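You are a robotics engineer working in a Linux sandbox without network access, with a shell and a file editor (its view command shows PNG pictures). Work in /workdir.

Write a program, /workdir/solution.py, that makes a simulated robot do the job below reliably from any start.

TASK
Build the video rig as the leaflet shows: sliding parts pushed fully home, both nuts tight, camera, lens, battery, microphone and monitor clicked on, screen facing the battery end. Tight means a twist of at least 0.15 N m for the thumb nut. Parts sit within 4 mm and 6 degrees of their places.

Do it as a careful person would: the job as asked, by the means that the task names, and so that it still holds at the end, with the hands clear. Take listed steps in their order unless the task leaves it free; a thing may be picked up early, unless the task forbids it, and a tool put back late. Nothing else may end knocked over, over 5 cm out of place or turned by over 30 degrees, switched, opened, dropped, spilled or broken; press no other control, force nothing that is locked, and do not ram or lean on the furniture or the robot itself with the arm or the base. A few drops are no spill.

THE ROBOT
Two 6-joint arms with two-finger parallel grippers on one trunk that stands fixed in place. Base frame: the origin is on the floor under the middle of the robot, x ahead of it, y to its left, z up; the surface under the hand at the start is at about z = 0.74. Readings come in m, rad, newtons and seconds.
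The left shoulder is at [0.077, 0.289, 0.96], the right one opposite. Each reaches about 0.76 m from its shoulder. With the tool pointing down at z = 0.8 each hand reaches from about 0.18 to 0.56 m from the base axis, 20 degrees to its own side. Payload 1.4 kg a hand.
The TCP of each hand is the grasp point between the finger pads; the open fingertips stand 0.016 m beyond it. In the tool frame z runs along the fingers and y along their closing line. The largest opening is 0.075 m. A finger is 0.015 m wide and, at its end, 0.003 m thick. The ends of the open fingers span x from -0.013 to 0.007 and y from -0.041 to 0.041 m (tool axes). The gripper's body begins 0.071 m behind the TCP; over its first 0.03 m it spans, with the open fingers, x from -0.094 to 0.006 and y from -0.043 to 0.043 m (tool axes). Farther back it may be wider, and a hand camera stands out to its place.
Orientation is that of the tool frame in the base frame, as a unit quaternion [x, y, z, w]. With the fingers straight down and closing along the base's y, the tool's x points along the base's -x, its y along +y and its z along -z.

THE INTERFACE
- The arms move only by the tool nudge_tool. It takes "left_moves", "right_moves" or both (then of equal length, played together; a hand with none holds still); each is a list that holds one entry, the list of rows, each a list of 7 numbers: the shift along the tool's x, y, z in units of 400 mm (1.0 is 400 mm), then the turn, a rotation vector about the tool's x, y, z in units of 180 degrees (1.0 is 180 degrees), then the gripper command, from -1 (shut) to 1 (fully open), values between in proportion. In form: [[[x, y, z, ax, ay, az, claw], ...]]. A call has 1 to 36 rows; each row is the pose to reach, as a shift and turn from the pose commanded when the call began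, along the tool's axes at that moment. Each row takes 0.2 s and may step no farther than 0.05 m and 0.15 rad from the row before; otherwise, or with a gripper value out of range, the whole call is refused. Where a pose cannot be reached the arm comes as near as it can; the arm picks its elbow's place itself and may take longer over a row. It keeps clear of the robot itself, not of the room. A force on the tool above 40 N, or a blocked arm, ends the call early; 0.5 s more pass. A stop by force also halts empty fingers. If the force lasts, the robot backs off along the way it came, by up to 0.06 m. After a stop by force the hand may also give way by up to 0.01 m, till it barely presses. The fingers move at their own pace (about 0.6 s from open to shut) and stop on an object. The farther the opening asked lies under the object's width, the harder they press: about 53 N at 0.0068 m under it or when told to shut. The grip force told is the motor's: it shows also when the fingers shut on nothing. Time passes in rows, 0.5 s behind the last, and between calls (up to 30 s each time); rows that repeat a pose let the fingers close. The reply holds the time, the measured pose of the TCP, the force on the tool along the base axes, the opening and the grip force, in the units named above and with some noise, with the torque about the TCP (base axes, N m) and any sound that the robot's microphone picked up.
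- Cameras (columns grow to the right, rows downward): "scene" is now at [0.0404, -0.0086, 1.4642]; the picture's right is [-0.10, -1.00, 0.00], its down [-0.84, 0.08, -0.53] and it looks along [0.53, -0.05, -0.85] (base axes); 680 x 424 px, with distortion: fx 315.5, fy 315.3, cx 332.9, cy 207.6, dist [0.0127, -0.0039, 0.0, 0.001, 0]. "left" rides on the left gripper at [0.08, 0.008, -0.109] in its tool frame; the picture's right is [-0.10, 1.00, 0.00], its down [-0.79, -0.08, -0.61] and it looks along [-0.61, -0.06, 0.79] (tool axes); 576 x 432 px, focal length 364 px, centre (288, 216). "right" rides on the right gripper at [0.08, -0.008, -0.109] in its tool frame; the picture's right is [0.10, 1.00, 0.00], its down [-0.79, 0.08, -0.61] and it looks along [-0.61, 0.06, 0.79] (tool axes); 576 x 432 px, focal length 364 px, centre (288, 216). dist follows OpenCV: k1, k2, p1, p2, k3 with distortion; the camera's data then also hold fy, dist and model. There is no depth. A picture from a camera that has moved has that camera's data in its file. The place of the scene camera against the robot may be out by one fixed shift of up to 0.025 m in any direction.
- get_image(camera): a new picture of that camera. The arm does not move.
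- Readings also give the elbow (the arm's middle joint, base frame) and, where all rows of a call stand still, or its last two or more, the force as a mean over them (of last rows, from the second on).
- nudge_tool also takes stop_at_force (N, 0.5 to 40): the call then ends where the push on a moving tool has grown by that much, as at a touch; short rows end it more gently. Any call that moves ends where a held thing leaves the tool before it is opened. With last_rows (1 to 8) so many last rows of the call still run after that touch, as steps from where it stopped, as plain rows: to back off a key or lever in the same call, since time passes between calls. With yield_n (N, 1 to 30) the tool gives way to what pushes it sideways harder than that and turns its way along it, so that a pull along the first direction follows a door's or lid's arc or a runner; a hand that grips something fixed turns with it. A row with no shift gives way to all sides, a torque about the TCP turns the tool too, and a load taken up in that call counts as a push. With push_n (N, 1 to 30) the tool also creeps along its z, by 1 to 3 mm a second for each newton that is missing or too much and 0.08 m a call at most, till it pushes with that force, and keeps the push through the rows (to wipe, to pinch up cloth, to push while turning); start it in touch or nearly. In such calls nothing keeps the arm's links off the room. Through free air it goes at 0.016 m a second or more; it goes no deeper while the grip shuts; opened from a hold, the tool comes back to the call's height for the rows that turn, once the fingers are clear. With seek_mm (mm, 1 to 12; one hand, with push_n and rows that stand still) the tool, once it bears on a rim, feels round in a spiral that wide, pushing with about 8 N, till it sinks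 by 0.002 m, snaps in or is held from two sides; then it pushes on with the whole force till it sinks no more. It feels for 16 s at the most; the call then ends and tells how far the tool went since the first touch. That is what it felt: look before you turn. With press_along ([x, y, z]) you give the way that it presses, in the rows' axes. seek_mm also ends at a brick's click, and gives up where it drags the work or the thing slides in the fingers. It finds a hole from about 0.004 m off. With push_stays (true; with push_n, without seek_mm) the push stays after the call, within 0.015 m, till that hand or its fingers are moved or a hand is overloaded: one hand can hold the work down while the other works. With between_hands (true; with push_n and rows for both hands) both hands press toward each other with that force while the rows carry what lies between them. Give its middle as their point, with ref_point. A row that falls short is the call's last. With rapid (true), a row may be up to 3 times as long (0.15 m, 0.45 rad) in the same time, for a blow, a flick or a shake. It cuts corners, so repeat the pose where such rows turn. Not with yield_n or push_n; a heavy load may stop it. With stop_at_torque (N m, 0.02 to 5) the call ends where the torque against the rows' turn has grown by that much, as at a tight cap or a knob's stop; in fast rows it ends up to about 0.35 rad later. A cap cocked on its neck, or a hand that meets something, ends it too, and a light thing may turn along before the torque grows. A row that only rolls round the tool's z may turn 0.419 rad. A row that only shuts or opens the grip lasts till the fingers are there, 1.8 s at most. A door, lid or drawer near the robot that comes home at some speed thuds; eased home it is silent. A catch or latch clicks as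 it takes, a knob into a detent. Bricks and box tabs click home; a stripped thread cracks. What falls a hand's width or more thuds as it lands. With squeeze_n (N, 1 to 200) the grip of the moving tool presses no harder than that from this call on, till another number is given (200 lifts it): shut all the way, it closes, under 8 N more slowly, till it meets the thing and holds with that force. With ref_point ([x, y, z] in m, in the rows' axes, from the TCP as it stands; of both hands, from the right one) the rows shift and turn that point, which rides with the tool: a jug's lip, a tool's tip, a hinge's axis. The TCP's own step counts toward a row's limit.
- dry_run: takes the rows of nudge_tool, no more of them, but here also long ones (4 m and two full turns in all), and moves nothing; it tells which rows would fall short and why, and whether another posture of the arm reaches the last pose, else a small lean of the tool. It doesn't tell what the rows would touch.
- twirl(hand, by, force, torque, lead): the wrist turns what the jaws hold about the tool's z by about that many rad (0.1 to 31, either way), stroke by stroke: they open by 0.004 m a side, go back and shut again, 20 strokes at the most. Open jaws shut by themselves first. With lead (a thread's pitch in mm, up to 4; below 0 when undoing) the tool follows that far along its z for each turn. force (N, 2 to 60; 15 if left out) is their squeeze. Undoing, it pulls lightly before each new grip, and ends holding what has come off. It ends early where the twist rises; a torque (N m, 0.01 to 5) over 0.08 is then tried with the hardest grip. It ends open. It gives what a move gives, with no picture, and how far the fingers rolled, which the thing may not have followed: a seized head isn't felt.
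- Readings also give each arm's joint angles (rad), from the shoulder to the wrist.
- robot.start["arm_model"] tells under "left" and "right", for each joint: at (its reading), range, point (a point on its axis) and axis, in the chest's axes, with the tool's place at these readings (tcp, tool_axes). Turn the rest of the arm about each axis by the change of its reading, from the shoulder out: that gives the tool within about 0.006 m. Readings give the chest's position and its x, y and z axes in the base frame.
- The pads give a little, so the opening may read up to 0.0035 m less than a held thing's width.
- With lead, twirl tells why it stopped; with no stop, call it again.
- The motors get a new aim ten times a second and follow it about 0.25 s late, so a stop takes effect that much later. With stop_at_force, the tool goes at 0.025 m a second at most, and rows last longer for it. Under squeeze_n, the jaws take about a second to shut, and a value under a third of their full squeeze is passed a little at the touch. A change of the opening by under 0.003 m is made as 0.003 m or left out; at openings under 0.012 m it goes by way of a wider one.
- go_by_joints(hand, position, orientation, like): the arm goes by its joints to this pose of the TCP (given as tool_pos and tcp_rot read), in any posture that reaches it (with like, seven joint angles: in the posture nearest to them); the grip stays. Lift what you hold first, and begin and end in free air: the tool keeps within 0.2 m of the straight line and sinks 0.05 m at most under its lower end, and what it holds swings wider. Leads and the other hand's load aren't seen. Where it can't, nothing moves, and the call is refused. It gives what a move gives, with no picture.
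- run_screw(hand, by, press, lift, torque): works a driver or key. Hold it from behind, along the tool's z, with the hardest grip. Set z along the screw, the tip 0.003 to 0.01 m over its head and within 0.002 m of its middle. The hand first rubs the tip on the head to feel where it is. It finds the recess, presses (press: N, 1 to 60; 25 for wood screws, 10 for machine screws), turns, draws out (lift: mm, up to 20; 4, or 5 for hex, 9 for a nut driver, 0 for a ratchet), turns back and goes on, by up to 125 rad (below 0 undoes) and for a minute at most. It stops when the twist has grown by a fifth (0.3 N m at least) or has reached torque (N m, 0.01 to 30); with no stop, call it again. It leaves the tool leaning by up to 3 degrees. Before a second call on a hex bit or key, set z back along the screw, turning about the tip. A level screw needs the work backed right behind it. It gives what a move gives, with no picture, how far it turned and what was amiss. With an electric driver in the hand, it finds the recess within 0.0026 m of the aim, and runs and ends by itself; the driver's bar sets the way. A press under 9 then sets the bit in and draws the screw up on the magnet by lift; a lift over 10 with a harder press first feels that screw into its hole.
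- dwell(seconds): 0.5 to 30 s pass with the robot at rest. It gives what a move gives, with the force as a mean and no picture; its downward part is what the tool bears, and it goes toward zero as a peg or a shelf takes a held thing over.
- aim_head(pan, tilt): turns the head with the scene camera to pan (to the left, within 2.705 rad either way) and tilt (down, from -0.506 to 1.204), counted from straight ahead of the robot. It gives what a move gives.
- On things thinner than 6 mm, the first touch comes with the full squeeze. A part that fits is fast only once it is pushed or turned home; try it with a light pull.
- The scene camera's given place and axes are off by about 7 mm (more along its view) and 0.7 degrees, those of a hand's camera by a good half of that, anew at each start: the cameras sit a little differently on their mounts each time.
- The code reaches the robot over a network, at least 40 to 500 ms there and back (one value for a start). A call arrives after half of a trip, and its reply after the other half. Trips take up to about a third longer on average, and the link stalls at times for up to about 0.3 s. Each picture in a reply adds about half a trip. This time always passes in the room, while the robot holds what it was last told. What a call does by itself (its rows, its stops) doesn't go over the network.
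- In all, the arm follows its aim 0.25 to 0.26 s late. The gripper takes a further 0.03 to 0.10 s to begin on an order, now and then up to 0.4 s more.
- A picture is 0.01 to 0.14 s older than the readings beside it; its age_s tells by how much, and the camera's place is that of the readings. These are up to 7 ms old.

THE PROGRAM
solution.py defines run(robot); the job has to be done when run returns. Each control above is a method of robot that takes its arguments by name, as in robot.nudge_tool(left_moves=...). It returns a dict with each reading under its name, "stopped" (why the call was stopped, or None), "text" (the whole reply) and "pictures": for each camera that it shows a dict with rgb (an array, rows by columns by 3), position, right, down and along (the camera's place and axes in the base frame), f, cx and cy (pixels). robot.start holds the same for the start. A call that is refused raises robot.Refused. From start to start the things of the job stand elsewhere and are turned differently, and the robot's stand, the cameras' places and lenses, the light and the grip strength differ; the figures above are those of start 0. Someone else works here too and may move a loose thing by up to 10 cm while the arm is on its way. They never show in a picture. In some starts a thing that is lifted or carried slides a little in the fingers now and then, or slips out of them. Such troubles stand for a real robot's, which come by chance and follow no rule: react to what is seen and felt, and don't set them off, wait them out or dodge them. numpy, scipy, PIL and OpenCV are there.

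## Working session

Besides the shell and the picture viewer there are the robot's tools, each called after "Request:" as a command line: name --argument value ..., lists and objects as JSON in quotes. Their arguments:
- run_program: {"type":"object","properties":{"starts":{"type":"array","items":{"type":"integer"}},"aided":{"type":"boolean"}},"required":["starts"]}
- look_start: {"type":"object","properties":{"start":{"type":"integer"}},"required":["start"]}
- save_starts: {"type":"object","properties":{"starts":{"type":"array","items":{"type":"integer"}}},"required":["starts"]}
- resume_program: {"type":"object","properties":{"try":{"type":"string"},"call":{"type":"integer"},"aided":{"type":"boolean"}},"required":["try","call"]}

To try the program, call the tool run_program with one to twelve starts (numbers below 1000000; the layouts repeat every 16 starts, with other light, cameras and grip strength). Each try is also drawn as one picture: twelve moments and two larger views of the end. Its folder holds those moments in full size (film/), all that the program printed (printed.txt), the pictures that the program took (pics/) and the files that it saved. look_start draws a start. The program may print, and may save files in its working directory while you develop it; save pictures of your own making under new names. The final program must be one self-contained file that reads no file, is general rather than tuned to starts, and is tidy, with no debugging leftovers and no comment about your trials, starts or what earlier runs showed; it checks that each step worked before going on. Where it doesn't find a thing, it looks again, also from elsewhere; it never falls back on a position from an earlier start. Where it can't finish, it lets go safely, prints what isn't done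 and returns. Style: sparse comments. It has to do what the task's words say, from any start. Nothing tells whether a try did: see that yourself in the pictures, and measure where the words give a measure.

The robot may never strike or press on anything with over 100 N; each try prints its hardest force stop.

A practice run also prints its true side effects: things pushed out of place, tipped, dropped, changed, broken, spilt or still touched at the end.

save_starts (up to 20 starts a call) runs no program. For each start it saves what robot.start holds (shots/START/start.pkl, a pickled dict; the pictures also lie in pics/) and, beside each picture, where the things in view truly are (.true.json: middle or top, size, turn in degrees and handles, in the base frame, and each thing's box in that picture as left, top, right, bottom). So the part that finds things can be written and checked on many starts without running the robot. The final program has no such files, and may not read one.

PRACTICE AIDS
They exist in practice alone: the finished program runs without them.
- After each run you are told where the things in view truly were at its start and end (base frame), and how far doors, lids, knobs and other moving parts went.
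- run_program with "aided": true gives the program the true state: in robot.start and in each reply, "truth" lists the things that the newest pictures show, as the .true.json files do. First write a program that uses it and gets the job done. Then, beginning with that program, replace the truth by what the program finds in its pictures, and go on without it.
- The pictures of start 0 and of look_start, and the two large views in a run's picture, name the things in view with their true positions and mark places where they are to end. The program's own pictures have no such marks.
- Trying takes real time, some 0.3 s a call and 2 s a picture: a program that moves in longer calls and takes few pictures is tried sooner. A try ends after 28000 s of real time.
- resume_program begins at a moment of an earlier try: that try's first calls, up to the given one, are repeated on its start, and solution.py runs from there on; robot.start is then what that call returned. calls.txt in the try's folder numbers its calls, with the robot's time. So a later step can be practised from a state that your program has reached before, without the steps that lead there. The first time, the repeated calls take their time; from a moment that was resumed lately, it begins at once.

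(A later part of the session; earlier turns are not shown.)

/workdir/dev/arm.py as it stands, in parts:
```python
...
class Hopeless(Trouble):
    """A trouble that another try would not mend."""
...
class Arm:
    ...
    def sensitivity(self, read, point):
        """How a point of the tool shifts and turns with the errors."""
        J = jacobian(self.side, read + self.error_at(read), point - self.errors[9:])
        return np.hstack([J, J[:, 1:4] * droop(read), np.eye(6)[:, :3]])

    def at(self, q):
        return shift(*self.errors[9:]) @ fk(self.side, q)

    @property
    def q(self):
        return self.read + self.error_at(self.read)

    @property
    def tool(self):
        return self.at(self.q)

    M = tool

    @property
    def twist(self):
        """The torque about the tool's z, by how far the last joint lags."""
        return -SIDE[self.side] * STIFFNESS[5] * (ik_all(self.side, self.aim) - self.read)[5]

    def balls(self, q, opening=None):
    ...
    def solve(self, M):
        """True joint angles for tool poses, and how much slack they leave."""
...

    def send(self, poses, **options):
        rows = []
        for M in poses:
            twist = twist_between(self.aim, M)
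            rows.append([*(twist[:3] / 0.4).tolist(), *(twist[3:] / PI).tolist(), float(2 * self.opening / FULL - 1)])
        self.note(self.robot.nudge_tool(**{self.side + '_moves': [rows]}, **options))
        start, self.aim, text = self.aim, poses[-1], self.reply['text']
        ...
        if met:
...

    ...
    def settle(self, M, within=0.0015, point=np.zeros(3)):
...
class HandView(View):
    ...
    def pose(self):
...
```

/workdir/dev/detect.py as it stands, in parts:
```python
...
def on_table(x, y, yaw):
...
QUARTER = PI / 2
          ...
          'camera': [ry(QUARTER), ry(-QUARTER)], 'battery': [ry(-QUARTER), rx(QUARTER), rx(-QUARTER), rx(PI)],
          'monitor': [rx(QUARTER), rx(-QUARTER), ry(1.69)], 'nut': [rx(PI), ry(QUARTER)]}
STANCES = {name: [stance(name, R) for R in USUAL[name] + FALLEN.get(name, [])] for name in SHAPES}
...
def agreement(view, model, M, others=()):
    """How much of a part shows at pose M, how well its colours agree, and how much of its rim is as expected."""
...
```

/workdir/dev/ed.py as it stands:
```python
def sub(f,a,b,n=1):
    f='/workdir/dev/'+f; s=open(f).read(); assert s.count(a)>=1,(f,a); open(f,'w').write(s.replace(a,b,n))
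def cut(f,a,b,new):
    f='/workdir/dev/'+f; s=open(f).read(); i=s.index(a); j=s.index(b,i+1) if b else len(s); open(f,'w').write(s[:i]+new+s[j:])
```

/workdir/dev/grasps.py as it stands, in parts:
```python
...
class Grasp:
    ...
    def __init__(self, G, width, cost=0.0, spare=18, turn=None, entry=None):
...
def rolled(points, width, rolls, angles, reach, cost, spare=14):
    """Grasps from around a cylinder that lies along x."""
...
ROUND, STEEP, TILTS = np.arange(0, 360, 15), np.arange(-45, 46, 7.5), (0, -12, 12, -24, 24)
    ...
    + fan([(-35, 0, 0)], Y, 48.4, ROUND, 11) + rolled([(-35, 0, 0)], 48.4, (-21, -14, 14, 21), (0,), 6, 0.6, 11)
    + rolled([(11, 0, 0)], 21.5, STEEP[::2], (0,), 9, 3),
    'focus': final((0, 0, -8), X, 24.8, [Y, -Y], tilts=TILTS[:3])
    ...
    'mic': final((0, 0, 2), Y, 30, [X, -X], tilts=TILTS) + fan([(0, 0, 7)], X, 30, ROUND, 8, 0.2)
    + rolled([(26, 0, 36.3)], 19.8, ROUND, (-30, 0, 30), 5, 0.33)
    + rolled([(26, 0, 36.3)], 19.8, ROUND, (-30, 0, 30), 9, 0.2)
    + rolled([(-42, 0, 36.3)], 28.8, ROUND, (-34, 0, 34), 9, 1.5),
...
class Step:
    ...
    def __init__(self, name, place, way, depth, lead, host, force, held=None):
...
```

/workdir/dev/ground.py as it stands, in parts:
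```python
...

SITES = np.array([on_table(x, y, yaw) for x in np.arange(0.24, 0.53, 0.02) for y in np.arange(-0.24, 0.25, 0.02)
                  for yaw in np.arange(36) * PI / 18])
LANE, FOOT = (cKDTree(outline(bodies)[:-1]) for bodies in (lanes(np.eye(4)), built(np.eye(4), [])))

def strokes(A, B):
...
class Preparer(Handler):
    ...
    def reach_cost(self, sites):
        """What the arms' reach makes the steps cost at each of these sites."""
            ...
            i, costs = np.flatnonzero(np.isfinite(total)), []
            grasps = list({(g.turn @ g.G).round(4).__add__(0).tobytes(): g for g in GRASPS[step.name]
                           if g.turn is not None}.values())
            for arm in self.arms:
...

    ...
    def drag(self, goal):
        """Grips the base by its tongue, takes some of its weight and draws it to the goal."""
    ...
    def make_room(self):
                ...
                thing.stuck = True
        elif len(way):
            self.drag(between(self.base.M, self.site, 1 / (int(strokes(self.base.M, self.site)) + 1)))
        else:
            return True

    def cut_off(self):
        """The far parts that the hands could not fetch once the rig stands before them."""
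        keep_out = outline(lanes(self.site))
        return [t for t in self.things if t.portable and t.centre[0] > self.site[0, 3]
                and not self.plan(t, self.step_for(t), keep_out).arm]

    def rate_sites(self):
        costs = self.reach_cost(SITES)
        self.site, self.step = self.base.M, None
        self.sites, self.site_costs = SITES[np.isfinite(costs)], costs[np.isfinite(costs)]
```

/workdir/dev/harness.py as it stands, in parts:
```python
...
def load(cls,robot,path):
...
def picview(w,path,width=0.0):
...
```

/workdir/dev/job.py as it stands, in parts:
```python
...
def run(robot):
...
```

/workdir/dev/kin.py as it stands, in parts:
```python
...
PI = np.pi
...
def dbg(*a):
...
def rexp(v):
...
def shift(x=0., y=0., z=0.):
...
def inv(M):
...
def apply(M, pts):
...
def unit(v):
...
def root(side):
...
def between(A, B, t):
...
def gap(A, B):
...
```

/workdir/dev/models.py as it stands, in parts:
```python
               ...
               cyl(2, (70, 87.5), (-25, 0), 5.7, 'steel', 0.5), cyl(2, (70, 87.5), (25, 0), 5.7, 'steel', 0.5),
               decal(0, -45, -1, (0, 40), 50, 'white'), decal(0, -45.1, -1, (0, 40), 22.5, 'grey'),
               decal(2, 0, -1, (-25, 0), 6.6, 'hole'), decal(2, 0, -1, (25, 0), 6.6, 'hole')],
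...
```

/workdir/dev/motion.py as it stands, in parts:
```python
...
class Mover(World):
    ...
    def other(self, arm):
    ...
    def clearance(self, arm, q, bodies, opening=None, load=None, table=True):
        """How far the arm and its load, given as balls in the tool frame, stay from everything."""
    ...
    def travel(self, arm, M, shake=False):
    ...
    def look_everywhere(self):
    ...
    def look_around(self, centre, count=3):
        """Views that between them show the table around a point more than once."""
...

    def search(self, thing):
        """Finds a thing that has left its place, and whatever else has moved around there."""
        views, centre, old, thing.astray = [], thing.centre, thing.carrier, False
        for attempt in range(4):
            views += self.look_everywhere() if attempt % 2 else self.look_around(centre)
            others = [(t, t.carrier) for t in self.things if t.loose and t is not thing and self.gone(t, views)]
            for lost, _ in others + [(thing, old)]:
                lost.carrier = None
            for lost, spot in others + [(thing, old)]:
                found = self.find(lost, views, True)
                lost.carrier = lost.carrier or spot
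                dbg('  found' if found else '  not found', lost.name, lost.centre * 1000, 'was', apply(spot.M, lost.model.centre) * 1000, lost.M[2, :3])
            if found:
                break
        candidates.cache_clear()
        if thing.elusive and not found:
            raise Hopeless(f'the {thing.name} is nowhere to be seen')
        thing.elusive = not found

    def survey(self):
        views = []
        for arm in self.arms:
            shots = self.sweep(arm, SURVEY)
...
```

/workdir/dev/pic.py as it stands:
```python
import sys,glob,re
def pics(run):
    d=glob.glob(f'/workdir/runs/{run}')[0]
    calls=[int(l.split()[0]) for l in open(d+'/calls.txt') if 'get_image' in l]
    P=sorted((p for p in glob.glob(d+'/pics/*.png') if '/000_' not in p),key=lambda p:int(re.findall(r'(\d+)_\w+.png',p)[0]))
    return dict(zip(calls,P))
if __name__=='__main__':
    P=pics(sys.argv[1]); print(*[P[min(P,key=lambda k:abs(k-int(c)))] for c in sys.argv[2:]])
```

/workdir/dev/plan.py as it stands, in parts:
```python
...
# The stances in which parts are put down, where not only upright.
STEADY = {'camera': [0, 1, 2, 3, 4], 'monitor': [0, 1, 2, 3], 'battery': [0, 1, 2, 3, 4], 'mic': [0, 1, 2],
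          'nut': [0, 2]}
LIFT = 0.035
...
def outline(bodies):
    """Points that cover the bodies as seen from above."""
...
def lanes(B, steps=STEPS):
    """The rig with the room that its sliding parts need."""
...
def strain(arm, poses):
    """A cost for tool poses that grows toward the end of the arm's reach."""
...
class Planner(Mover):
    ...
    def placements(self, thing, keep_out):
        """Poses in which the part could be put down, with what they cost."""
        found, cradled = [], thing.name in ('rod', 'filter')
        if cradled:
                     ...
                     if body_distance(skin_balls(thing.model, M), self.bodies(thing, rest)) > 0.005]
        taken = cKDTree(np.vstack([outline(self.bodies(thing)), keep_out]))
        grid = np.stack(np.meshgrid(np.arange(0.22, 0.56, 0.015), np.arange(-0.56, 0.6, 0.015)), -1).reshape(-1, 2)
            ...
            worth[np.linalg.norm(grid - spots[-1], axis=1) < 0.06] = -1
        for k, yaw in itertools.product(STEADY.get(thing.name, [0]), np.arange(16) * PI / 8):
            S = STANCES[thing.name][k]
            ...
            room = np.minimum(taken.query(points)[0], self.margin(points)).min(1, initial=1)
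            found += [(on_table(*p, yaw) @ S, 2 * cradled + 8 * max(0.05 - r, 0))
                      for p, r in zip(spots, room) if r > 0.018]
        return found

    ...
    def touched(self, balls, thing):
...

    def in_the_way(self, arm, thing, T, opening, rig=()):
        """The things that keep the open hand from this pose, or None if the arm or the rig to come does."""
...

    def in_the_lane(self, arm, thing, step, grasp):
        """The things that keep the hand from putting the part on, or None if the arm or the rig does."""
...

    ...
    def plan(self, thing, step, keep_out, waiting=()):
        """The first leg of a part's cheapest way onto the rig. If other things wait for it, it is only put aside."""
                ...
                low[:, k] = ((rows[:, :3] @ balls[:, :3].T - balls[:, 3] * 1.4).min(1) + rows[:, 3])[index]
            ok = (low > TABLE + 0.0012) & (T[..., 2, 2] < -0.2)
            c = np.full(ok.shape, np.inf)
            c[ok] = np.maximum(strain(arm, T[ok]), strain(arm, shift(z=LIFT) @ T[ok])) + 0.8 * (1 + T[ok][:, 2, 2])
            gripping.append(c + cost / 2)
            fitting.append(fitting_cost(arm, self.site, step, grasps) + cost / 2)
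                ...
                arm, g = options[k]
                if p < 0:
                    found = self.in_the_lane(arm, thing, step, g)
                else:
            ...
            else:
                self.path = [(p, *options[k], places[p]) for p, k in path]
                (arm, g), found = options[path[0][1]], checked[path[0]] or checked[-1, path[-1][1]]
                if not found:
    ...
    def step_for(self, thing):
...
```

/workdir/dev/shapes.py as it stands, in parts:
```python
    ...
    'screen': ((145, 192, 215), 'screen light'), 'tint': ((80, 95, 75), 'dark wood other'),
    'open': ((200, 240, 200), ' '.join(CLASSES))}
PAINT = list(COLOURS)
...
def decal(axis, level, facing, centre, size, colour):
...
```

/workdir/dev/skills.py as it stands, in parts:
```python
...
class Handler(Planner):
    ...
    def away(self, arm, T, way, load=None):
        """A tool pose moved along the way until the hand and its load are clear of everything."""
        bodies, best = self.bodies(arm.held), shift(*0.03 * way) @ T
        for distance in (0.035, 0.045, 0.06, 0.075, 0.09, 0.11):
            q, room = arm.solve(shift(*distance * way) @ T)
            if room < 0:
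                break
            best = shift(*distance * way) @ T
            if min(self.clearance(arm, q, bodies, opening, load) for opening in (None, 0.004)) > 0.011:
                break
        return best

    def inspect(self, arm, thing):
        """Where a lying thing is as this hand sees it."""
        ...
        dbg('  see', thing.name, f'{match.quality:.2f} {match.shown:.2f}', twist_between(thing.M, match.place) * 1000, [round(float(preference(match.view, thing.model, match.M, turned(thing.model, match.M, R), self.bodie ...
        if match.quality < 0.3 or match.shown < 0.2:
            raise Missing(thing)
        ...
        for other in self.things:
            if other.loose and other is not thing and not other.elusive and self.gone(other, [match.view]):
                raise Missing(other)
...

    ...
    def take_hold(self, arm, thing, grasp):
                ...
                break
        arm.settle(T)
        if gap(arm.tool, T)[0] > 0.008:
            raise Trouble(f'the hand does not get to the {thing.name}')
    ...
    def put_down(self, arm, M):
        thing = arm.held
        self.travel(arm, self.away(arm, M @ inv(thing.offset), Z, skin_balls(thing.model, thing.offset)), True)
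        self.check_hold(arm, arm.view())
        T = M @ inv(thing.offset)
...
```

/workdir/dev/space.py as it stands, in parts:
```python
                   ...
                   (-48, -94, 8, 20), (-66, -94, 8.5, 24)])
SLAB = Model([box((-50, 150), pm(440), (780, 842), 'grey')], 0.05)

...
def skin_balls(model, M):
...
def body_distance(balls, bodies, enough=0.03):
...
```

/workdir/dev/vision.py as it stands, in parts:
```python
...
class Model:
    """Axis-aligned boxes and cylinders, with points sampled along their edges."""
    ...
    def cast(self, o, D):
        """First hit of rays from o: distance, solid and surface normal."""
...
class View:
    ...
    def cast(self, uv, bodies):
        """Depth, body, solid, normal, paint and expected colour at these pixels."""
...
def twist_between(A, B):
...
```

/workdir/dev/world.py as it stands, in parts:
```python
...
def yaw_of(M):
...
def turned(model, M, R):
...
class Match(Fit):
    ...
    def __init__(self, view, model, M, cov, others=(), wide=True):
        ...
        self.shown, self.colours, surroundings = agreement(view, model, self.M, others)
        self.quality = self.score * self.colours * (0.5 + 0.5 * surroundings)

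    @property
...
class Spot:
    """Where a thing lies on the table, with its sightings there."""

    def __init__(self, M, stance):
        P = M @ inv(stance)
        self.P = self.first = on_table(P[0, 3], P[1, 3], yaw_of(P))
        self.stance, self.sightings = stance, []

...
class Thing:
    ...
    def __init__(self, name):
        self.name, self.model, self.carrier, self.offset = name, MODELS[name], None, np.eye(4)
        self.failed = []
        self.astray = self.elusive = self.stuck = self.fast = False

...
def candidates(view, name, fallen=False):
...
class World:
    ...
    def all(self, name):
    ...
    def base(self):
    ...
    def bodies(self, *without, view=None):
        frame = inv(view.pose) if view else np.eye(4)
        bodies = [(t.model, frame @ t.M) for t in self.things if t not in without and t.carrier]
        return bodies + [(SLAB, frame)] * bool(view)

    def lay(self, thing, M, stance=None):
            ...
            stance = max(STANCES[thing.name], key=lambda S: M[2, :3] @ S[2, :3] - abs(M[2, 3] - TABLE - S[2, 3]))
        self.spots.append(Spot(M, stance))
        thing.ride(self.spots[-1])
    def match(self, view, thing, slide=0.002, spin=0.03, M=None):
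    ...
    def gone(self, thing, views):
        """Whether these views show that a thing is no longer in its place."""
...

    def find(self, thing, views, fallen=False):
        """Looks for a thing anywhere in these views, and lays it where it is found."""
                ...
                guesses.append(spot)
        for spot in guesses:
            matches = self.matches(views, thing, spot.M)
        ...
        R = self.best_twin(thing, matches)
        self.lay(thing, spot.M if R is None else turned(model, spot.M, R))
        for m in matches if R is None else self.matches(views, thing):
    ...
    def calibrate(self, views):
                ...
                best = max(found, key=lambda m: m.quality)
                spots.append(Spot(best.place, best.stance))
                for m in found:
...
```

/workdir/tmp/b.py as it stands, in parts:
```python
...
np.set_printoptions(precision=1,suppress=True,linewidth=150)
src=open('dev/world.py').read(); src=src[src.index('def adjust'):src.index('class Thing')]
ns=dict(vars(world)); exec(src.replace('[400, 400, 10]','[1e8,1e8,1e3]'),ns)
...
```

```bash
cd /workdir/dev; mkdir -p ../bak && tar czf ../bak/ctx10_start.tgz *.py; cat > /tmp/e1.py <<'EOF'
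import sys; sys.path.insert(0,'/workdir/dev')
from ed import *
# --- stances, colours
sub('detect.py',"'nut': [rx(PI), ry(QUARTER)]}","'nut': [rx(PI), ry(QUARTER)], 'mic': [ry(-0.506)]}")
sub('plan.py',"'mic': [0, 1, 2]","'mic': [1, 2, 3]")
sub('grasps.py',"""    + rolled([(26, 0, 36.3)], 19.8, ROUND, (-30, 0, 30), 5, 0.33)
    + rolled([(26, 0, 36.3)], 19.8, ROUND, (-30, 0, 30), 9, 0.2)""",
"""    + rolled([(26, 0, 36.3)], 19.8, ROUND, (-30, -15, 0, 15, 30), 5, 0.33)
    + rolled([(26, 0, 36.3)], 19.8, ROUND, (-30, -15, 0, 15, 30), 9, 0.2)""")
sub('grasps.py',"+ rolled([(11, 0, 0)], 21.5, STEEP[::2], (0,), 9, 3),",
"+ rolled([(11, 0, 0)], 21.5, STEEP[::2], (0,), 9, 3) + rolled([(11, 0, 0)], 21.5, (-57, -51, 51, 57), (0,), 6, 3.5, 12),")
# --- own body as an occluder
sub('space.py',"SLAB = Model([box((-50, 150), pm(440), (780, 842), 'grey')], 0.05)",
"STAND = Model([box((-50, 150), pm(440), (780, 842), 'grey'), box((-50, 75), pm(65), (842, 1400), 'black')], 0.05)")
sub('world.py',"[(SLAB, frame)]","[(STAND, frame)]")
# --- planner
cut('plan.py',"    def in_the_way(","    def in_the_lane(",'''    def in_the_way(self, arm, thing, T, opening, rig=(), margin=0.002):
        """The things that keep the open hand from this pose, or None if the robot or the rig to come does."""
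        poses = np.array([T, T @ shift(z=-0.02), T @ shift(z=-0.045), shift(z=LIFT) @ T])
        qs, room = arm.solve(poses)
        if room.min() < 0 or min(self.clearance(arm, q, [], opening, table=False) for q in qs) < margin:
            return None
        eye, balls = (poses[2] @ arm.mount)[:3, 3], np.vstack([arm.balls(q, opening) for q in qs])
        if STAND.cast(eye, apply(T, [(0, 0, 0.01)]) - 0.005 * X - eye)[0][0] < 1 or body_distance(balls, rig) < 0.015:
            return None
        return self.touched(balls, thing)

''')
sub('plan.py',"""            ok = (low > TABLE + 0.0012) & (T[..., 2, 2] < -0.2)
            c = np.full(ok.shape, np.inf)
            c[ok] = np.maximum(strain(arm, T[ok]), strain(arm, shift(z=LIFT) @ T[ok])) + 0.8 * (1 + T[ok][:, 2, 2])
""","""            wrist, tilt = T[..., 2, 3] - T[..., 2, :3] @ HAND - TABLE, 1 + T[..., 2, 2]
            ok = (low > TABLE + 0.0012) & (tilt < 0.8) & (wrist > 0.11)
            c = np.where(ok, 0.8 * tilt + 4 * np.maximum(tilt - 0.5, 0) + 100 * np.maximum(0.135 - wrist, 0), np.inf)
            c[ok] += np.maximum(strain(arm, T[ok]), strain(arm, shift(z=LIFT) @ T[ok]))
""")
cut('plan.py',"                if p < 0:\n                    found = self.in_the_lane","            else:\n                self.path",'''                costs, tight = fitting if p < 0 else gripping[p], False
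                if p < 0:
                    found = self.in_the_lane(arm, thing, step, g)
                else:
                    grip = arm, thing, places[p] @ (g.G if p else g.entry), g.opening, rig if p or not waiting else ()
                    found = self.in_the_way(*grip, 0.018 if p else 0.01)
                    if found is None and p < len(nearby):
                        found, tight = self.in_the_way(*grip), True
                checked[p, k] = found
                if found != [] or tight:
                    loose = found is not None and all(p <= 0 and t.portable and t not in waiting for t in found)
                    costs[k] += 4 * len(found) + 3 * tight if loose else np.inf
                    break
''')
sub('plan.py',"""            found += [(on_table(*p, yaw) @ S, 2 * cradled + 8 * max(0.05 - r, 0))
                      for p, r in zip(spots, room) if r > 0.018]""",
"""            found += [(on_table(*p, yaw) @ S, 2 * cradled + 8 * max(0.05 - r, 0) + visits)
                      for p, r, visits in zip(spots, room, tried) if r > 0.018]""")
sub('plan.py',"        for k, yaw in itertools.product(STEADY","        tried = [sum(np.hypot(*p - M[:2, 3]) < 0.06 for M in thing.visited) for p in spots]\n        for k, yaw in itertools.product(STEADY")
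# --- world
cut('world.py',"    def __init__(self, M, stance):","        self.stance, self.sightings",'''    def __init__(self, model, M, stance):
        self.P = self.first = on_table(*apply(M, model.centre)[:2], yaw_of(M @ inv(stance)))
''')
sub('world.py',"Spot(M, stance))","Spot(thing.model, M, stance))")
sub('world.py',"Spot(best.place, best.stance)","Spot(MODELS[name], best.place, best.stance)")
sub('world.py',"""        self.failed = []
        self.astray = self.elusive = self.stuck""","""        self.failed, self.visited = [], []
        self.astray = self.elusive = self.trusted = self.stuck""")
sub('world.py',"""        self.quality = self.score * self.colours * (0.5 + 0.5 * surroundings)
""","""        self.quality = self.score * self.colours * (0.5 + 0.5 * surroundings)
""")
sub('world.py',"""        bodies = [(t.model, frame @ t.M) for t in self.things if t not in without and t.carrier]""",
"""        bodies = [(t.model, frame @ t.M) for t in self.things if t not in without and t.known]""")
sub('world.py',"""    @property
    def M(self):
        return self.carrier.M @ self.offset
""","""    @property
    def known(self):
        return self.carrier.known if isinstance(self.carrier, Thing) else self.carrier is not None

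    @property
    def M(self):
        return self.carrier.M @ self.offset
""")
cut('world.py',"    def find(self, thing, views, fallen=False):","        for spot in guesses:",'''    def slots(self, thing):
        """The free places for a thing on its rest."""
        return [M for rest in self.all(thing.name + ' rest') if rest.known for _, place in CRADLED[rest.name]
                for M in (rest.M @ pose(rz(yaw)) @ shift(*np.array(place) / 1000) for yaw in (0, PI))
                if body_distance(skin_balls(thing.model, M), self.bodies(thing, rest)) > 0.005]

    def find(self, thing, views, last=None):
        """Looks for a thing anywhere in these views, and lays it where it is found. It may have a last known spot."""
        model, bodies, guesses, best, most = thing.model, self.bodies(thing), [], None, 0.08
        for m in sorted((m for v in views for m in candidates(v, thing.name, bool(last))), key=lambda m: -m.quality):
            spot = Spot(model, m.place, m.stance)
            core = np.array([(*apply(spot.M, model.centre), 0.008), (*spot.P[:3, 3], 0.002)])
            free = body_distance(skin_balls(model, spot.M), bodies) > -0.004 and body_distance(core, bodies) > 0
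            near = [gap(spot.P, g.P) for g in guesses if g.stance is spot.stance]
            if free and len(guesses) < 6 and not any(d < 0.02 and (a < 0.3 or thing.name == 'nut') for d, a in near):
                guesses.append(spot)
        if last:
            guesses += [last] + [Spot(model, M, STANCES[thing.name][-1]) for M in self.slots(thing)]
''')
sub('world.py',"""        self.lay(thing, spot.M if R is None else turned(model, spot.M, R))""","""        self.lay(thing, spot.M if R is None else turned(model, spot.M, R))""")
cut('plan.py',"        found, cradled = [], thing.name in","        taken = cKDTree","""        cradled = thing.name in ('rod', 'filter')
        found = [(M, 0.5) for M in self.slots(thing) * cradled]
""")
# --- arm
sub('arm.py',"    def send(self, poses, **options):",'''    def eased(self, M):
        """The tool pose, tilted outward as far as it takes to reach it."""
        across = unit(np.cross(M[:3, 3] - root(self.side), Z))
        poses = [pose(rexp(across * tilt) @ M[:3, :3], M[:3, 3]) for tilt in np.arange(0, 0.45, 0.04)]
        return poses[np.argmax(np.minimum(self.solve(poses)[1], 0.02))]

    def send(self, poses, **options):''')
cut('skills.py',"        for distance in (0.035,","            if min(self.clearance(arm, q, bodies, opening","""        for distance in (0.035, 0.045, 0.06, 0.075, 0.09, 0.11):
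            M = shift(*distance * way) @ T
            M = arm.eased(M) if load is None else M
            q, room = arm.solve(M)
            if room < 0:
                break
            best = M
""")
EOF
python /tmp/e1.py; grep -n "see camera" ../runs/039_*/log.txt | awk '$4<0.4' | cut -c1-140 | head; grep -n "Spot(\|SLAB\|find(.*True" *.py
```

```text
../runs/039_start48/log.txt:18:103   see camera 0.27 1.00 [ 1.1  5.8 -1.8  2.   2.   9.9] [-0.085]
../runs/039_start48/log.txt:24:117   see camera 0.28 1.00 [-0.9  6.2 -2.3 -2.  -9.1 11. ] [-0.107]
../runs/039_start48/log.txt:35:140   see camera 0.10 1.00 [  6.1  -0.2  -3.8   5.7 253.2  -0.6] [0.031]
../runs/039_start48/log.txt:41:155   see camera 0.24 1.00 [ 0.2  6.4 -1.2  1.5 -2.   9.1] [-0.069]
../runs/039_start48/log.txt:47:168   see camera 0.23 1.00 [-0.1  6.6 -1.5  0.5 -6.2  8.8] [-0.101]
../runs/039_start48/log.txt:53:178   see camera 0.35 1.00 [ 1.2  5.7 -1.6 -2.5 -2.6  9.3] [-0.119]
../runs/039_start61/log.txt:152:252   see camera 0.36 1.00 [ 1.2  5.3  0.2 18.1 11.9 -1. ] [0.0]
../runs/039_start61/log.txt:156:261   see camera 0.12 0.97 [  20.8   -2.9   -8.8   17.1 -220.8   17.6] [0.0]
motion.py:138:                found = self.find(lost, views, True)
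t2.py:12:            eye=(poses[2]@arm.mount)[:3,3]; vis=SLAB.cast(eye,apply(T_,[(0,0,0.01)])-0.005*X-eye)[0][0]>=1
world.py:154:        self.spots.append(Spot(thing.model, M, stance))
world.py:201:            spot = Spot(model, m.place, m.stance)
world.py:208:            guesses += [last] + [Spot(model, M, STANCES[thing.name][-1]) for M in self.slots(thing)]
world.py:232:                spots.append(Spot(MODELS[name], best.place, best.stance))
```

```bash
cd /workdir/dev; export OMP_NUM_THREADS=1 OPENBLAS_NUM_THREADS=1; python pic.py ../runs/039_start48 103 117 140 155 168 178; cat > /tmp/t.py <<'EOF'
import sys; sys.path.insert(0,'/workdir/dev')
from harness import *
from job import *
import subprocess
w=load(Builder,None,'/workdir/runs/039_start48/ck_00survey.pkl')
ps=subprocess.run('python pic.py ../runs/039_start48 103 117 140 155 168 178'.split(),capture_output=True,text=True).stdout.split()
t=w.all('camera')[0]
for p in ps:
    if not os.path.exists(p): continue
    v=picview(w,p,0.075)
    for s in ((0.005,0.08),(0.005,0.08),(0.012,0.2)):
        m=w.match(v,t,*s); a=agreement(v,t.model,m.M,w.bodies(t,view=v))
        print(os.path.basename(p),round(m.score,2),np.round(a,2).tolist(),m.n,twist_between(t.M,m.place)*1000)
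EOF
python /tmp/t.py
```

```text
/workdir/runs/../runs/039_start48/pics/126_right.png /workdir/runs/../runs/039_start48/pics/142_right.png /workdir/runs/../runs/039_start48/pics/169_right.png /workdir/runs/../runs/039_start48/pics/186_right.png /workdir/runs/../runs/039_start48/pics/200_right.png /workdir/runs/../runs/039_start48/pics/211_right.png
126_right.png 0.58 [1.0, 0.65, 0.45] 658 [ 0.7  5.9 -1.5  1.3  0.9  9.2]
126_right.png 0.58 [1.0, 0.65, 0.45] 658 [ 0.7  5.9 -1.5  1.3  0.8  9.2]
126_right.png 0.58 [1.0, 0.65, 0.45] 658 [ 0.7  5.9 -1.5  1.3  0.9  9.1]
142_right.png 0.59 [1.0, 0.66, 0.46] 654 [ 0.5  5.9 -1.3 -0.4  0.2  9.9]
142_right.png 0.59 [1.0, 0.66, 0.46] 654 [ 0.5  5.9 -1.3 -0.4  0.2  9.9]
142_right.png 0.59 [1.0, 0.66, 0.46] 654 [ 0.5  5.9 -1.3 -0.5  0.1  9.9]
169_right.png 0.14 [1.0, 0.61, 0.52] 681 [   7.1    0.    -2.8   16.2 -150.    -6.6]
169_right.png 0.15 [1.0, 0.59, 0.51] 681 [   6.6   -0.    -3.    18.8 -139.1  -12.9]
169_right.png 0.14 [1.0, 0.62, 0.62] 649 [ -0.9  -0.1  -2.2  -8.  299.3   2.4]
186_right.png 0.3 [0.73, 0.5, 0.55] 463 [ -3.5  -6.8  -2.   10.8 -14.  -14.2]
186_right.png 0.3 [0.73, 0.5, 0.55] 463 [ -3.4  -6.9  -2.   11.1 -14.3 -14.1]
186_right.png 0.29 [0.72, 0.51, 0.54] 463 [ -5.   -6.2  -1.9   7.4 -13.7 -19. ]
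200_right.png 0.31 [0.71, 0.58, 0.51] 441 [ -2.1  -7.   -2.5  23.8   1.7 -25.6]
200_right.png 0.23 [0.8, 0.55, 0.51] 501 [ 4.2 -0.2 -2.   1.9  6.   4.7]
200_right.png 0.26 [0.75, 0.51, 0.46] 456 [-6.8  0.7 -2.   5.1  5.5  4.5]
211_right.png 0.23 [0.77, 0.69, 0.49] 407 [ -6.6  -3.2  -1.1   2.4 -22.7  -3.1]
211_right.png 0.23 [0.77, 0.69, 0.49] 406 [ -7.1  -2.8  -1.2   4.6 -21.3  -4.8]
211_right.png 0.23 [0.77, 0.69, 0.49] 405 [ -7.3  -2.6  -1.3   5.  -20.6  -4.4]
```

```bash
cd /workdir/dev; cat > /tmp/e2.py <<'EOF'
import sys; sys.path.insert(0,'/workdir/dev')
from ed import *
sub('shapes.py',"    'open': (","    'silver': ((235, 240, 236), 'light dark'), 'open': (")
sub('models.py',"decal(0, -45, -1, (0, 40), 50, 'white')","decal(0, -45, -1, (0, 40), 50, 'silver')")
# --- skills
sub('skills.py',"if match.quality < 0.3 or match.shown < 0.2:","if match.score * match.colours < 0.32 or match.shown < 0.2:")
sub('skills.py',"not other.elusive and self.gone","not other.trusted and self.gone")
sub('skills.py',"""        arm.settle(T)
        if gap(arm.tool, T)[0] > 0.008:""","""        if grasp.opening - grasp.width < 0.0135:
            # With so little room, the fingers are lined up right before the thing.
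            arm.settle(T @ shift(z=-grasp.reach - 0.008), 0.001)
            T = self.inspect(arm, thing) @ grasp.entry
            arm.settle(T @ shift(z=-grasp.reach - 0.005), 0.0006, 0.016 * Z)
        arm.settle(T)
        if gap(arm.tool, T)[0] > 0.008:""")
sub('skills.py',"""        thing = arm.held
        self.travel(arm, self.away(arm, M @ inv(thing.offset)""","""        thing = arm.held
        thing.visited.append(M)
        self.travel(arm, self.away(arm, M @ inv(thing.offset)""")
# --- search
cut('motion.py',"    def search(self, thing):","    def survey(self):",'''    def search(self, thing):
        """Finds a thing that has left its place, and whatever else has moved around there."""
        views, centre, thing.astray = [], thing.centre, False
        for attempt in range(4):
            views += self.look_everywhere() if attempt % 2 else self.look_around(centre)
            lost = {t: t.carrier for t in self.things if t.loose and t is not thing and self.gone(t, views)}
            lost[thing] = thing.carrier
            for t in lost:
                t.carrier = None
            for t, spot in lost.items():
                found = self.find(t, views, spot)
                t.carrier = t.carrier or spot
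                t.trusted = gap(t.M, spot.M)[0] < 0.008
                dbg('  found' if found else '  not found', t.name, t.centre * 1000, 'was', apply(spot.M, t.model.centre) * 1000, t.M[2, :3])
            if found:
                break
        candidates.cache_clear()
        if thing.elusive and not found:
            raise Hopeless(f'the {thing.name} is nowhere to be seen')
        thing.elusive = not found

''')
# --- ground
sub('ground.py',"""        elif len(way):
            self.drag(between(self.base.M, self.site, 1 / (int(strokes(self.base.M, self.site)) + 1)))
""","""        elif len(way):
            count = int(strokes(self.base.M, self.site)) + 1
            self.drag(between(self.base.M, self.site, 1 / count))
            self.site_costs += (count == 1) * np.maximum(1.5 - strokes(self.sites, self.site), 0.3)
""")
cut('ground.py',"    def cut_off(self):",None,'''    def cut_off(self):
        """The parts that the hands could hardly fetch once the rig stands."""
        keep_out = outline(lanes(self.site))
        legs = [self.plan(t, self.step_for(t), keep_out) for t in self.things if t.portable and not t.visited]
        return [leg.thing for leg in legs if not leg.arm or 3 <= leg.grasp.cost < 5 and not leg.grasp.skewed]

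    def rate_sites(self):
        """Rates all sites, and counts it against one if those next to it are worse."""
        costs = self.reach_cost(SITES.reshape(-1, 4, 4)).reshape(SITES.shape[:3])
        possible = np.isfinite(costs)
        around = np.array([np.roll(costs, way, axis)[possible] for way in (1, -1) for axis in range(3)])
        self.site, self.step, self.sites = self.base.M, None, SITES[possible]
        self.site_costs = costs[possible] + 0.4 * np.clip(around - costs[possible], 0, 4).mean(0)
''')
cut('ground.py',"SITES = np.array(","LANE, FOOT","""SITES = np.array([[[on_table(x, y, yaw) for yaw in np.arange(36) * PI / 18] for y in np.arange(-0.24, 0.25, 0.02)]
                  for x in np.arange(0.24, 0.53, 0.02)])
""")
sub('ground.py',"""            grasps = list({(g.turn @ g.G).round(4).__add__(0).tobytes(): g for g in GRASPS[step.name]
                           if g.turn is not None}.values())""","""            grasps = [g for g in GRASPS[step.name] if g.turn is not None and g.turn[0, 0] > 0.99]""")
EOF
python /tmp/e2.py; grep -n "tighten\|stroke" ../runs/039_start50/log.txt | sed -n '25,50p' | cut -c1-150
```

```text
465:782   stroke 6 7.5 21.0 0.11 [  0.    0.    0.6  -3.1  -1.9 -11.6] [0.12, 0.0, 0.03]
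466:786   stroke 6 7.7 20.6 0.1 [ -0.3   0.1   1.8  -4.9  -0.8 -10.6] [0.02, 0.1, 0.05]
467:790   stroke 6 7.8 19.5 0.11 [ -1.4   0.3   0.1  -0.2  -0.9 -15.4] [-0.02, 0.09, 0.06]
468:794   stroke 6 7.9 19.5 0.09 [ -0.   -0.3  -0.3   1.   -1.5 -10.2] [0.01, 0.12, 0.08]
469:799   stroke 6 8.0 19.5 0.09 [ -2.5  -0.2  -1.    2.2  -3.9 -14.6] [-0.06, 0.06, 0.11]
470:803   stroke 6 8.1 20.2 0.11 [ -0.5   0.    0.3  -2.3  -5.4 -11.6] [0.01, 0.07, 0.03]
471:807   stroke 6 8.2 20.3 0.07 [ -1.   -0.2   0.7   3.1  -1.5 -10.3] [0.06, 0.14, 0.04]
472:811   stroke 6 8.3 20.6 0.07 [ -1.6   0.7   1.3  -3.1  -1.8 -11.4] [0.1, 0.0, 0.08]
473:817   stroke 6 8.4 21.0 0.1 [  0.5  -0.7  -0.2   4.2  -2.3 -11. ] [0.02, -0.06, 0.08]
474:822   stroke 6 8.6 20.6 0.06 [ -0.5  -0.4   1.2  -0.6  -0.5 -11.2] [0.01, 0.07, 0.03]
475:827   stroke 6 8.7 19.5 0.07 [ 1.3 -0.4  0.5 -1.3  3.3 -6.7] [0.13, 0.03, 0.05]
476:831   stroke 6 8.8 19.7 0.11 [  1.4  -0.6   0.5  -1.7   1.8 -10. ] [-0.11, -0.03, 0.03]
477:835   stroke 6 8.9 20.0 0.09 [  0.2   0.   -0.9   3.7   2.9 -11.8] [0.05, 0.08, 0.1]
478:839   stroke 6 9.0 20.6 0.14 [  0.4   0.    0.1   1.2  -1.4 -14.8] [-0.06, 0.1, 0.09]
479:843   stroke 6 9.1 21.0 0.04 [-0.5  0.1 -1.2  1.4  2.2 -7.5] [0.05, -0.01, 0.01]
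480:847   stroke 6 9.2 21.0 0.11 [ -0.4   0.2   0.4  -0.7  -0.5 -13.4] [0.01, 0.17, 0.07]
481:851   stroke 6 9.3 20.6 0.07 [ 0.4  0.3 -1.  -0.4  2.7 -9. ] [-0.03, 0.04, 0.03]
482:855   stroke 6 9.4 19.5 0.11 [ -0.6   0.4   0.2  -0.5  -3.7 -13.1] [0.02, 0.17, -0.02]
483:859   stroke 6 9.6 19.5 0.11 [  0.6   0.   -0.1   0.8   4.3 -13.2] [0.08, 0.04, 0.07]
484:863   stroke 6 9.7 19.7 0.09 [ 0.2  0.2  0.8 -1.5 -2.4 -9.5] [0.1, -0.04, 0.04]
485:867   stroke 6 9.8 20.3 0.13 [  0.4  -0.1   0.6  -0.9  -0.5 -13.6] [0.06, 0.05, 0.09]
486:871   stroke 6 9.9 20.6 0.11 [  1.2  -0.1  -0.9   2.6   1.6 -11. ] [-0.05, 0.05, 0.09]
487:873   tighten 0.11 [ 0.3  0.1  0.2 -0.1  0.1 38.9] [-0.02, 0.22, 0.13] 20.2
488:874   tighten 0.13 [ 0.5 -0.3 -0.1  2.5 -2.1 37.8] [-0.15, 0.12, 0.09] 20.2
489:875   tighten 0.17 [ 0.6  0.4  0.   0.3 -4.4 34.4] [-0.09, 0.05, 0.11] 20.2
490:879   stroke 6 10.0 20.8 0.07 [ 0.2  0.4  1.  -3.6  3.7 -9.5] [0.0, 0.01, 0.06]
```

```bash
cd /workdir/dev; cat nut.py; export OMP_NUM_THREADS=1; cat > /tmp/t.py <<'EOF'
import pickle,glob,re,numpy as np
np.set_printoptions(precision=2,suppress=True,linewidth=170)
for d in sorted(glob.glob('/workdir/runs/039_*')):
    L=[l for l in open(d+'/log.txt') if 'tighten' in l]
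    if not L: continue
    rows=[]
    for l in L:
        n=[float(x) for x in re.findall(r'-?\d+\.?\d*',l)]
        rows.append((n[0],n[1],n[10],n[11],n[7]))
    r=np.array(rows)[:len(rows)//3*3].reshape(-1,3,5)
    print(d[-2:],' '.join(f'{int(a[0,0])}:{a[:,1].mean():.2f}/{a[:,2].mean():.2f}/{a[:,4].mean():.0f}' for a in r)[:900])
EOF
python /tmp/t.py
```

```text
# nut.py RUN from to : true turn (deg) of the nuts on the rig per call
from tr import *
last={}; B=None
for n,T in stream(sys.argv[1]):
    for t in T:
        if t['name']=='rig base': B=true_pose(t)[1]
    for t in T:
        if t['name']=='thumb nut' and t['centre'][2]>0.85 and B is not None:
            k=int(apply(inv(B),t['centre'])[0]>-0.03)
            d=(t['yaw']-last.get(k,t['yaw'])+180)%360-180; last[k]=t['yaw']
            if d and int(sys.argv[2])<=n<=int(sys.argv[3]): print(f"{n}:{d:.0f}",end=' ')
print()
49 835:0.22/0.06/42 843:0.24/0.07/41 851:0.27/0.05/37 859:0.25/0.09/39 867:0.25/0.08/39 875:0.27/0.05/36 883:0.24/0.05/40 891:0.25/0.05/39 899:0.27/0.09/36 907:0.24/0.06/38 915:0.26/0.07/38 923:0.26/0.05/39 931:0.23/0.08/42 939:0.25/0.11/39 947:0.25/0.05/38 955:0.43/0.21/18 1076:0.16/0.09/35 1084:0.24/0.13/26 1092:0.22/0.13/29 1100:0.25/0.11/25 1108:0.22/0.15/28 1116:0.23/0.11/27 1124:0.25/0.17/25 1132:0.26/0.17/24 1140:0.26/0.15/23 1148:0.28/0.16/21 1156:0.31/0.25/18 1164:0.28/0.18/21 1209:0.25/0.15/28 1217:0.24/0.17/28 1225:0.26/0.17/27 1233:0.30/0.19/22 1241:0.28/0.19/25 1249:0.30/0.22/22 1257:0.32/0.23/20 1265:0.33/0.21/18 1273:0.37/0.23/15
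50 873:0.14/0.11/37 881:0.15/0.03/36 890:0.18/0.06/36 898:0.18/0.05/37 906:0.15/0.06/39 914:0.19/0.05/35 922:0.33/0.21/20 932:0.29/0.18/22 942:0.24/0.17/26 1106:0.33/0.23/17
58 817:0.14/0.04/37
60 1044:0.14/0.02/32 1052:0.14/0.03/33 1061:0.16/0.07/31 1069:0.19/0.06/28 1077:0.15/0.04/31 1085:0.17/0.02/29 1094:0.17/0.08/29 1102:0.16/0.01/30 1110:0.31/0.23/14 1118:0.34/0.20/14 1127:0.34/0.24/15 1135:0.36/0.21/13 1144:0.37/0.26/10 1257:0.08/-0.02/43 1265:0.11/-0.03/41 1273:0.10/-0.02/41 1281:0.09/-0.05/41 1289:0.10/0.01/41 1297:0.10/-0.01/42 1305:0.09/-0.01/42 1313:0.10/-0.02/42
63 645:0.16/0.05/37 691:0.33/0.33/16 784:0.16/0.07/35 805:0.15/0.07/35 813:0.32/0.22/17 821:0.35/0.28/14
```

```bash
cd /workdir/dev; export OMP_NUM_THREADS=1; python nut.py ../runs/039_start49 800 965 | cut -c1-1500; python nut.py ../runs/039_start49 1060 1130| cut -c1-700; grep  "tighten\|stroke" ../runs/039_start49/log.txt | awk '$1>820 && $1<856 || $1>945 && $1<960' | cut -c1-150
```

```text
800:1 803:-1 806:1 809:-1 812:1 813:-1 814:1 816:-69 818:-1 819:-3 820:1 823:13 833:-133 835:-2 836:-3 837:-2 841:-129 843:-2 844:-2 845:-2 849:-128 850:-1 851:-1 852:-2 853:-3 857:-128 859:-2 860:-2 861:-3 864:1 865:-130 867:-2 868:-2 869:-2 873:-129 875:-2 876:-2 877:-1 878:-1 880:1 881:-129 883:-3 884:-2 885:-2 889:-129 891:-2 892:-2 893:-2 897:-128 899:-2 900:-2 901:-2 905:-129 907:-2 908:-2 909:-3 913:-128 915:-2 916:-2 917:-2 921:-130 923:-1 924:-3 925:-2 929:-128 931:-2 932:-3 933:-2 937:-128 939:-3 940:-2 941:-2 945:-128 947:-2 948:-2 949:-3 952:1 953:-73 955:-1 956:-1 957:-2 
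1062:1 1062:-135 1066:-135 1070:-135 1074:-135 1076:-2 1077:-2 1078:-2 1082:-56 1090:-1 1117:-1 
833   stroke 19 4.0 19.8 0.23 [  0.1  -0.9   0.1   2.7   3.6 -13.1] [0.02, -0.04, -0.01]
835   tighten 0.23 [-0.1  0.  -0.1  0.7  4.  41.2] [-0.01, -0.1, 0.07] 19.2
836   tighten 0.2 [ 0.   0.1  0.1 -0.8  1.3 44.1] [0.04, -0.05, 0.09] 19.2
837   tighten 0.24 [-0.2  0.1  0.1  1.8  2.8 39.5] [0.17, -0.22, 0.01] 19.2
841   stroke 19 4.4 19.6 0.21 [ -2.6  -0.2  -1.1  -0.4 -11.2 -11.1] [0.16, 0.02, 0.03]
843   tighten 0.25 [-1.1 -0.5  0.4  2.5  0.2 40.2] [0.03, -0.03, 0.07] 19.0
844   tighten 0.25 [-0.  -0.1  0.1  2.5  3.4 38.3] [-0.02, -0.09, 0.09] 19.0
845   tighten 0.22 [-0.2 -0.1 -0.1  0.7  5.  43.1] [0.02, -0.11, 0.06] 19.0
849   stroke 19 4.8 19.8 0.21 [ -1.9  -0.4   2.1   3.7  -4.1 -11.5] [0.14, -0.03, 0.05]
851   tighten 0.29 [-1.1 -0.4  0.1  1.  -0.1 35.8] [0.01, -0.11, 0.1] 19.0
852   tighten 0.27 [-0.2 -0.2  0.2  2.7  3.8 36.6] [0.1, -0.15, 0.03] 19.0
853   tighten 0.25 [ 0.3 -0.1  0.1  2.9  4.7 38.2] [0.17, -0.14, 0.01] 19.0
947   tighten 0.27 [-0.6 -0.5  0.2  2.9  1.4 37.3] [0.04, -0.11, 0.07] 18.8
948   tighten 0.23 [-0.2  0.5 -0.2  3.6 -1.1 38.2] [0.13, 0.0, -0.01] 19.0
949   tighten 0.25 [-0.  -0.   0.4  3.5  3.4 37.8] [0.19, -0.11, 0.08] 19.0
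953   stroke 19 10.0 20.3 0.35 [ -2.3  -0.7   0.3   2.2 -11.2 -26.6] [0.08, -0.06, 0.15]
955   tighten 0.44 [-0.9  0.1  0.2 -0.7 -1.5 18.2] [0.12, -0.08, 0.24] 19.9
956   tighten 0.43 [ 0.  -0.1 -0.   2.8  0.7 18. ] [-0.01, 0.0, 0.21] 19.9
957   tighten 0.42 [ 0.1 -0.1 -0.   2.9  1.4 19.3] [0.02, -0.07, 0.17] 19.9
```

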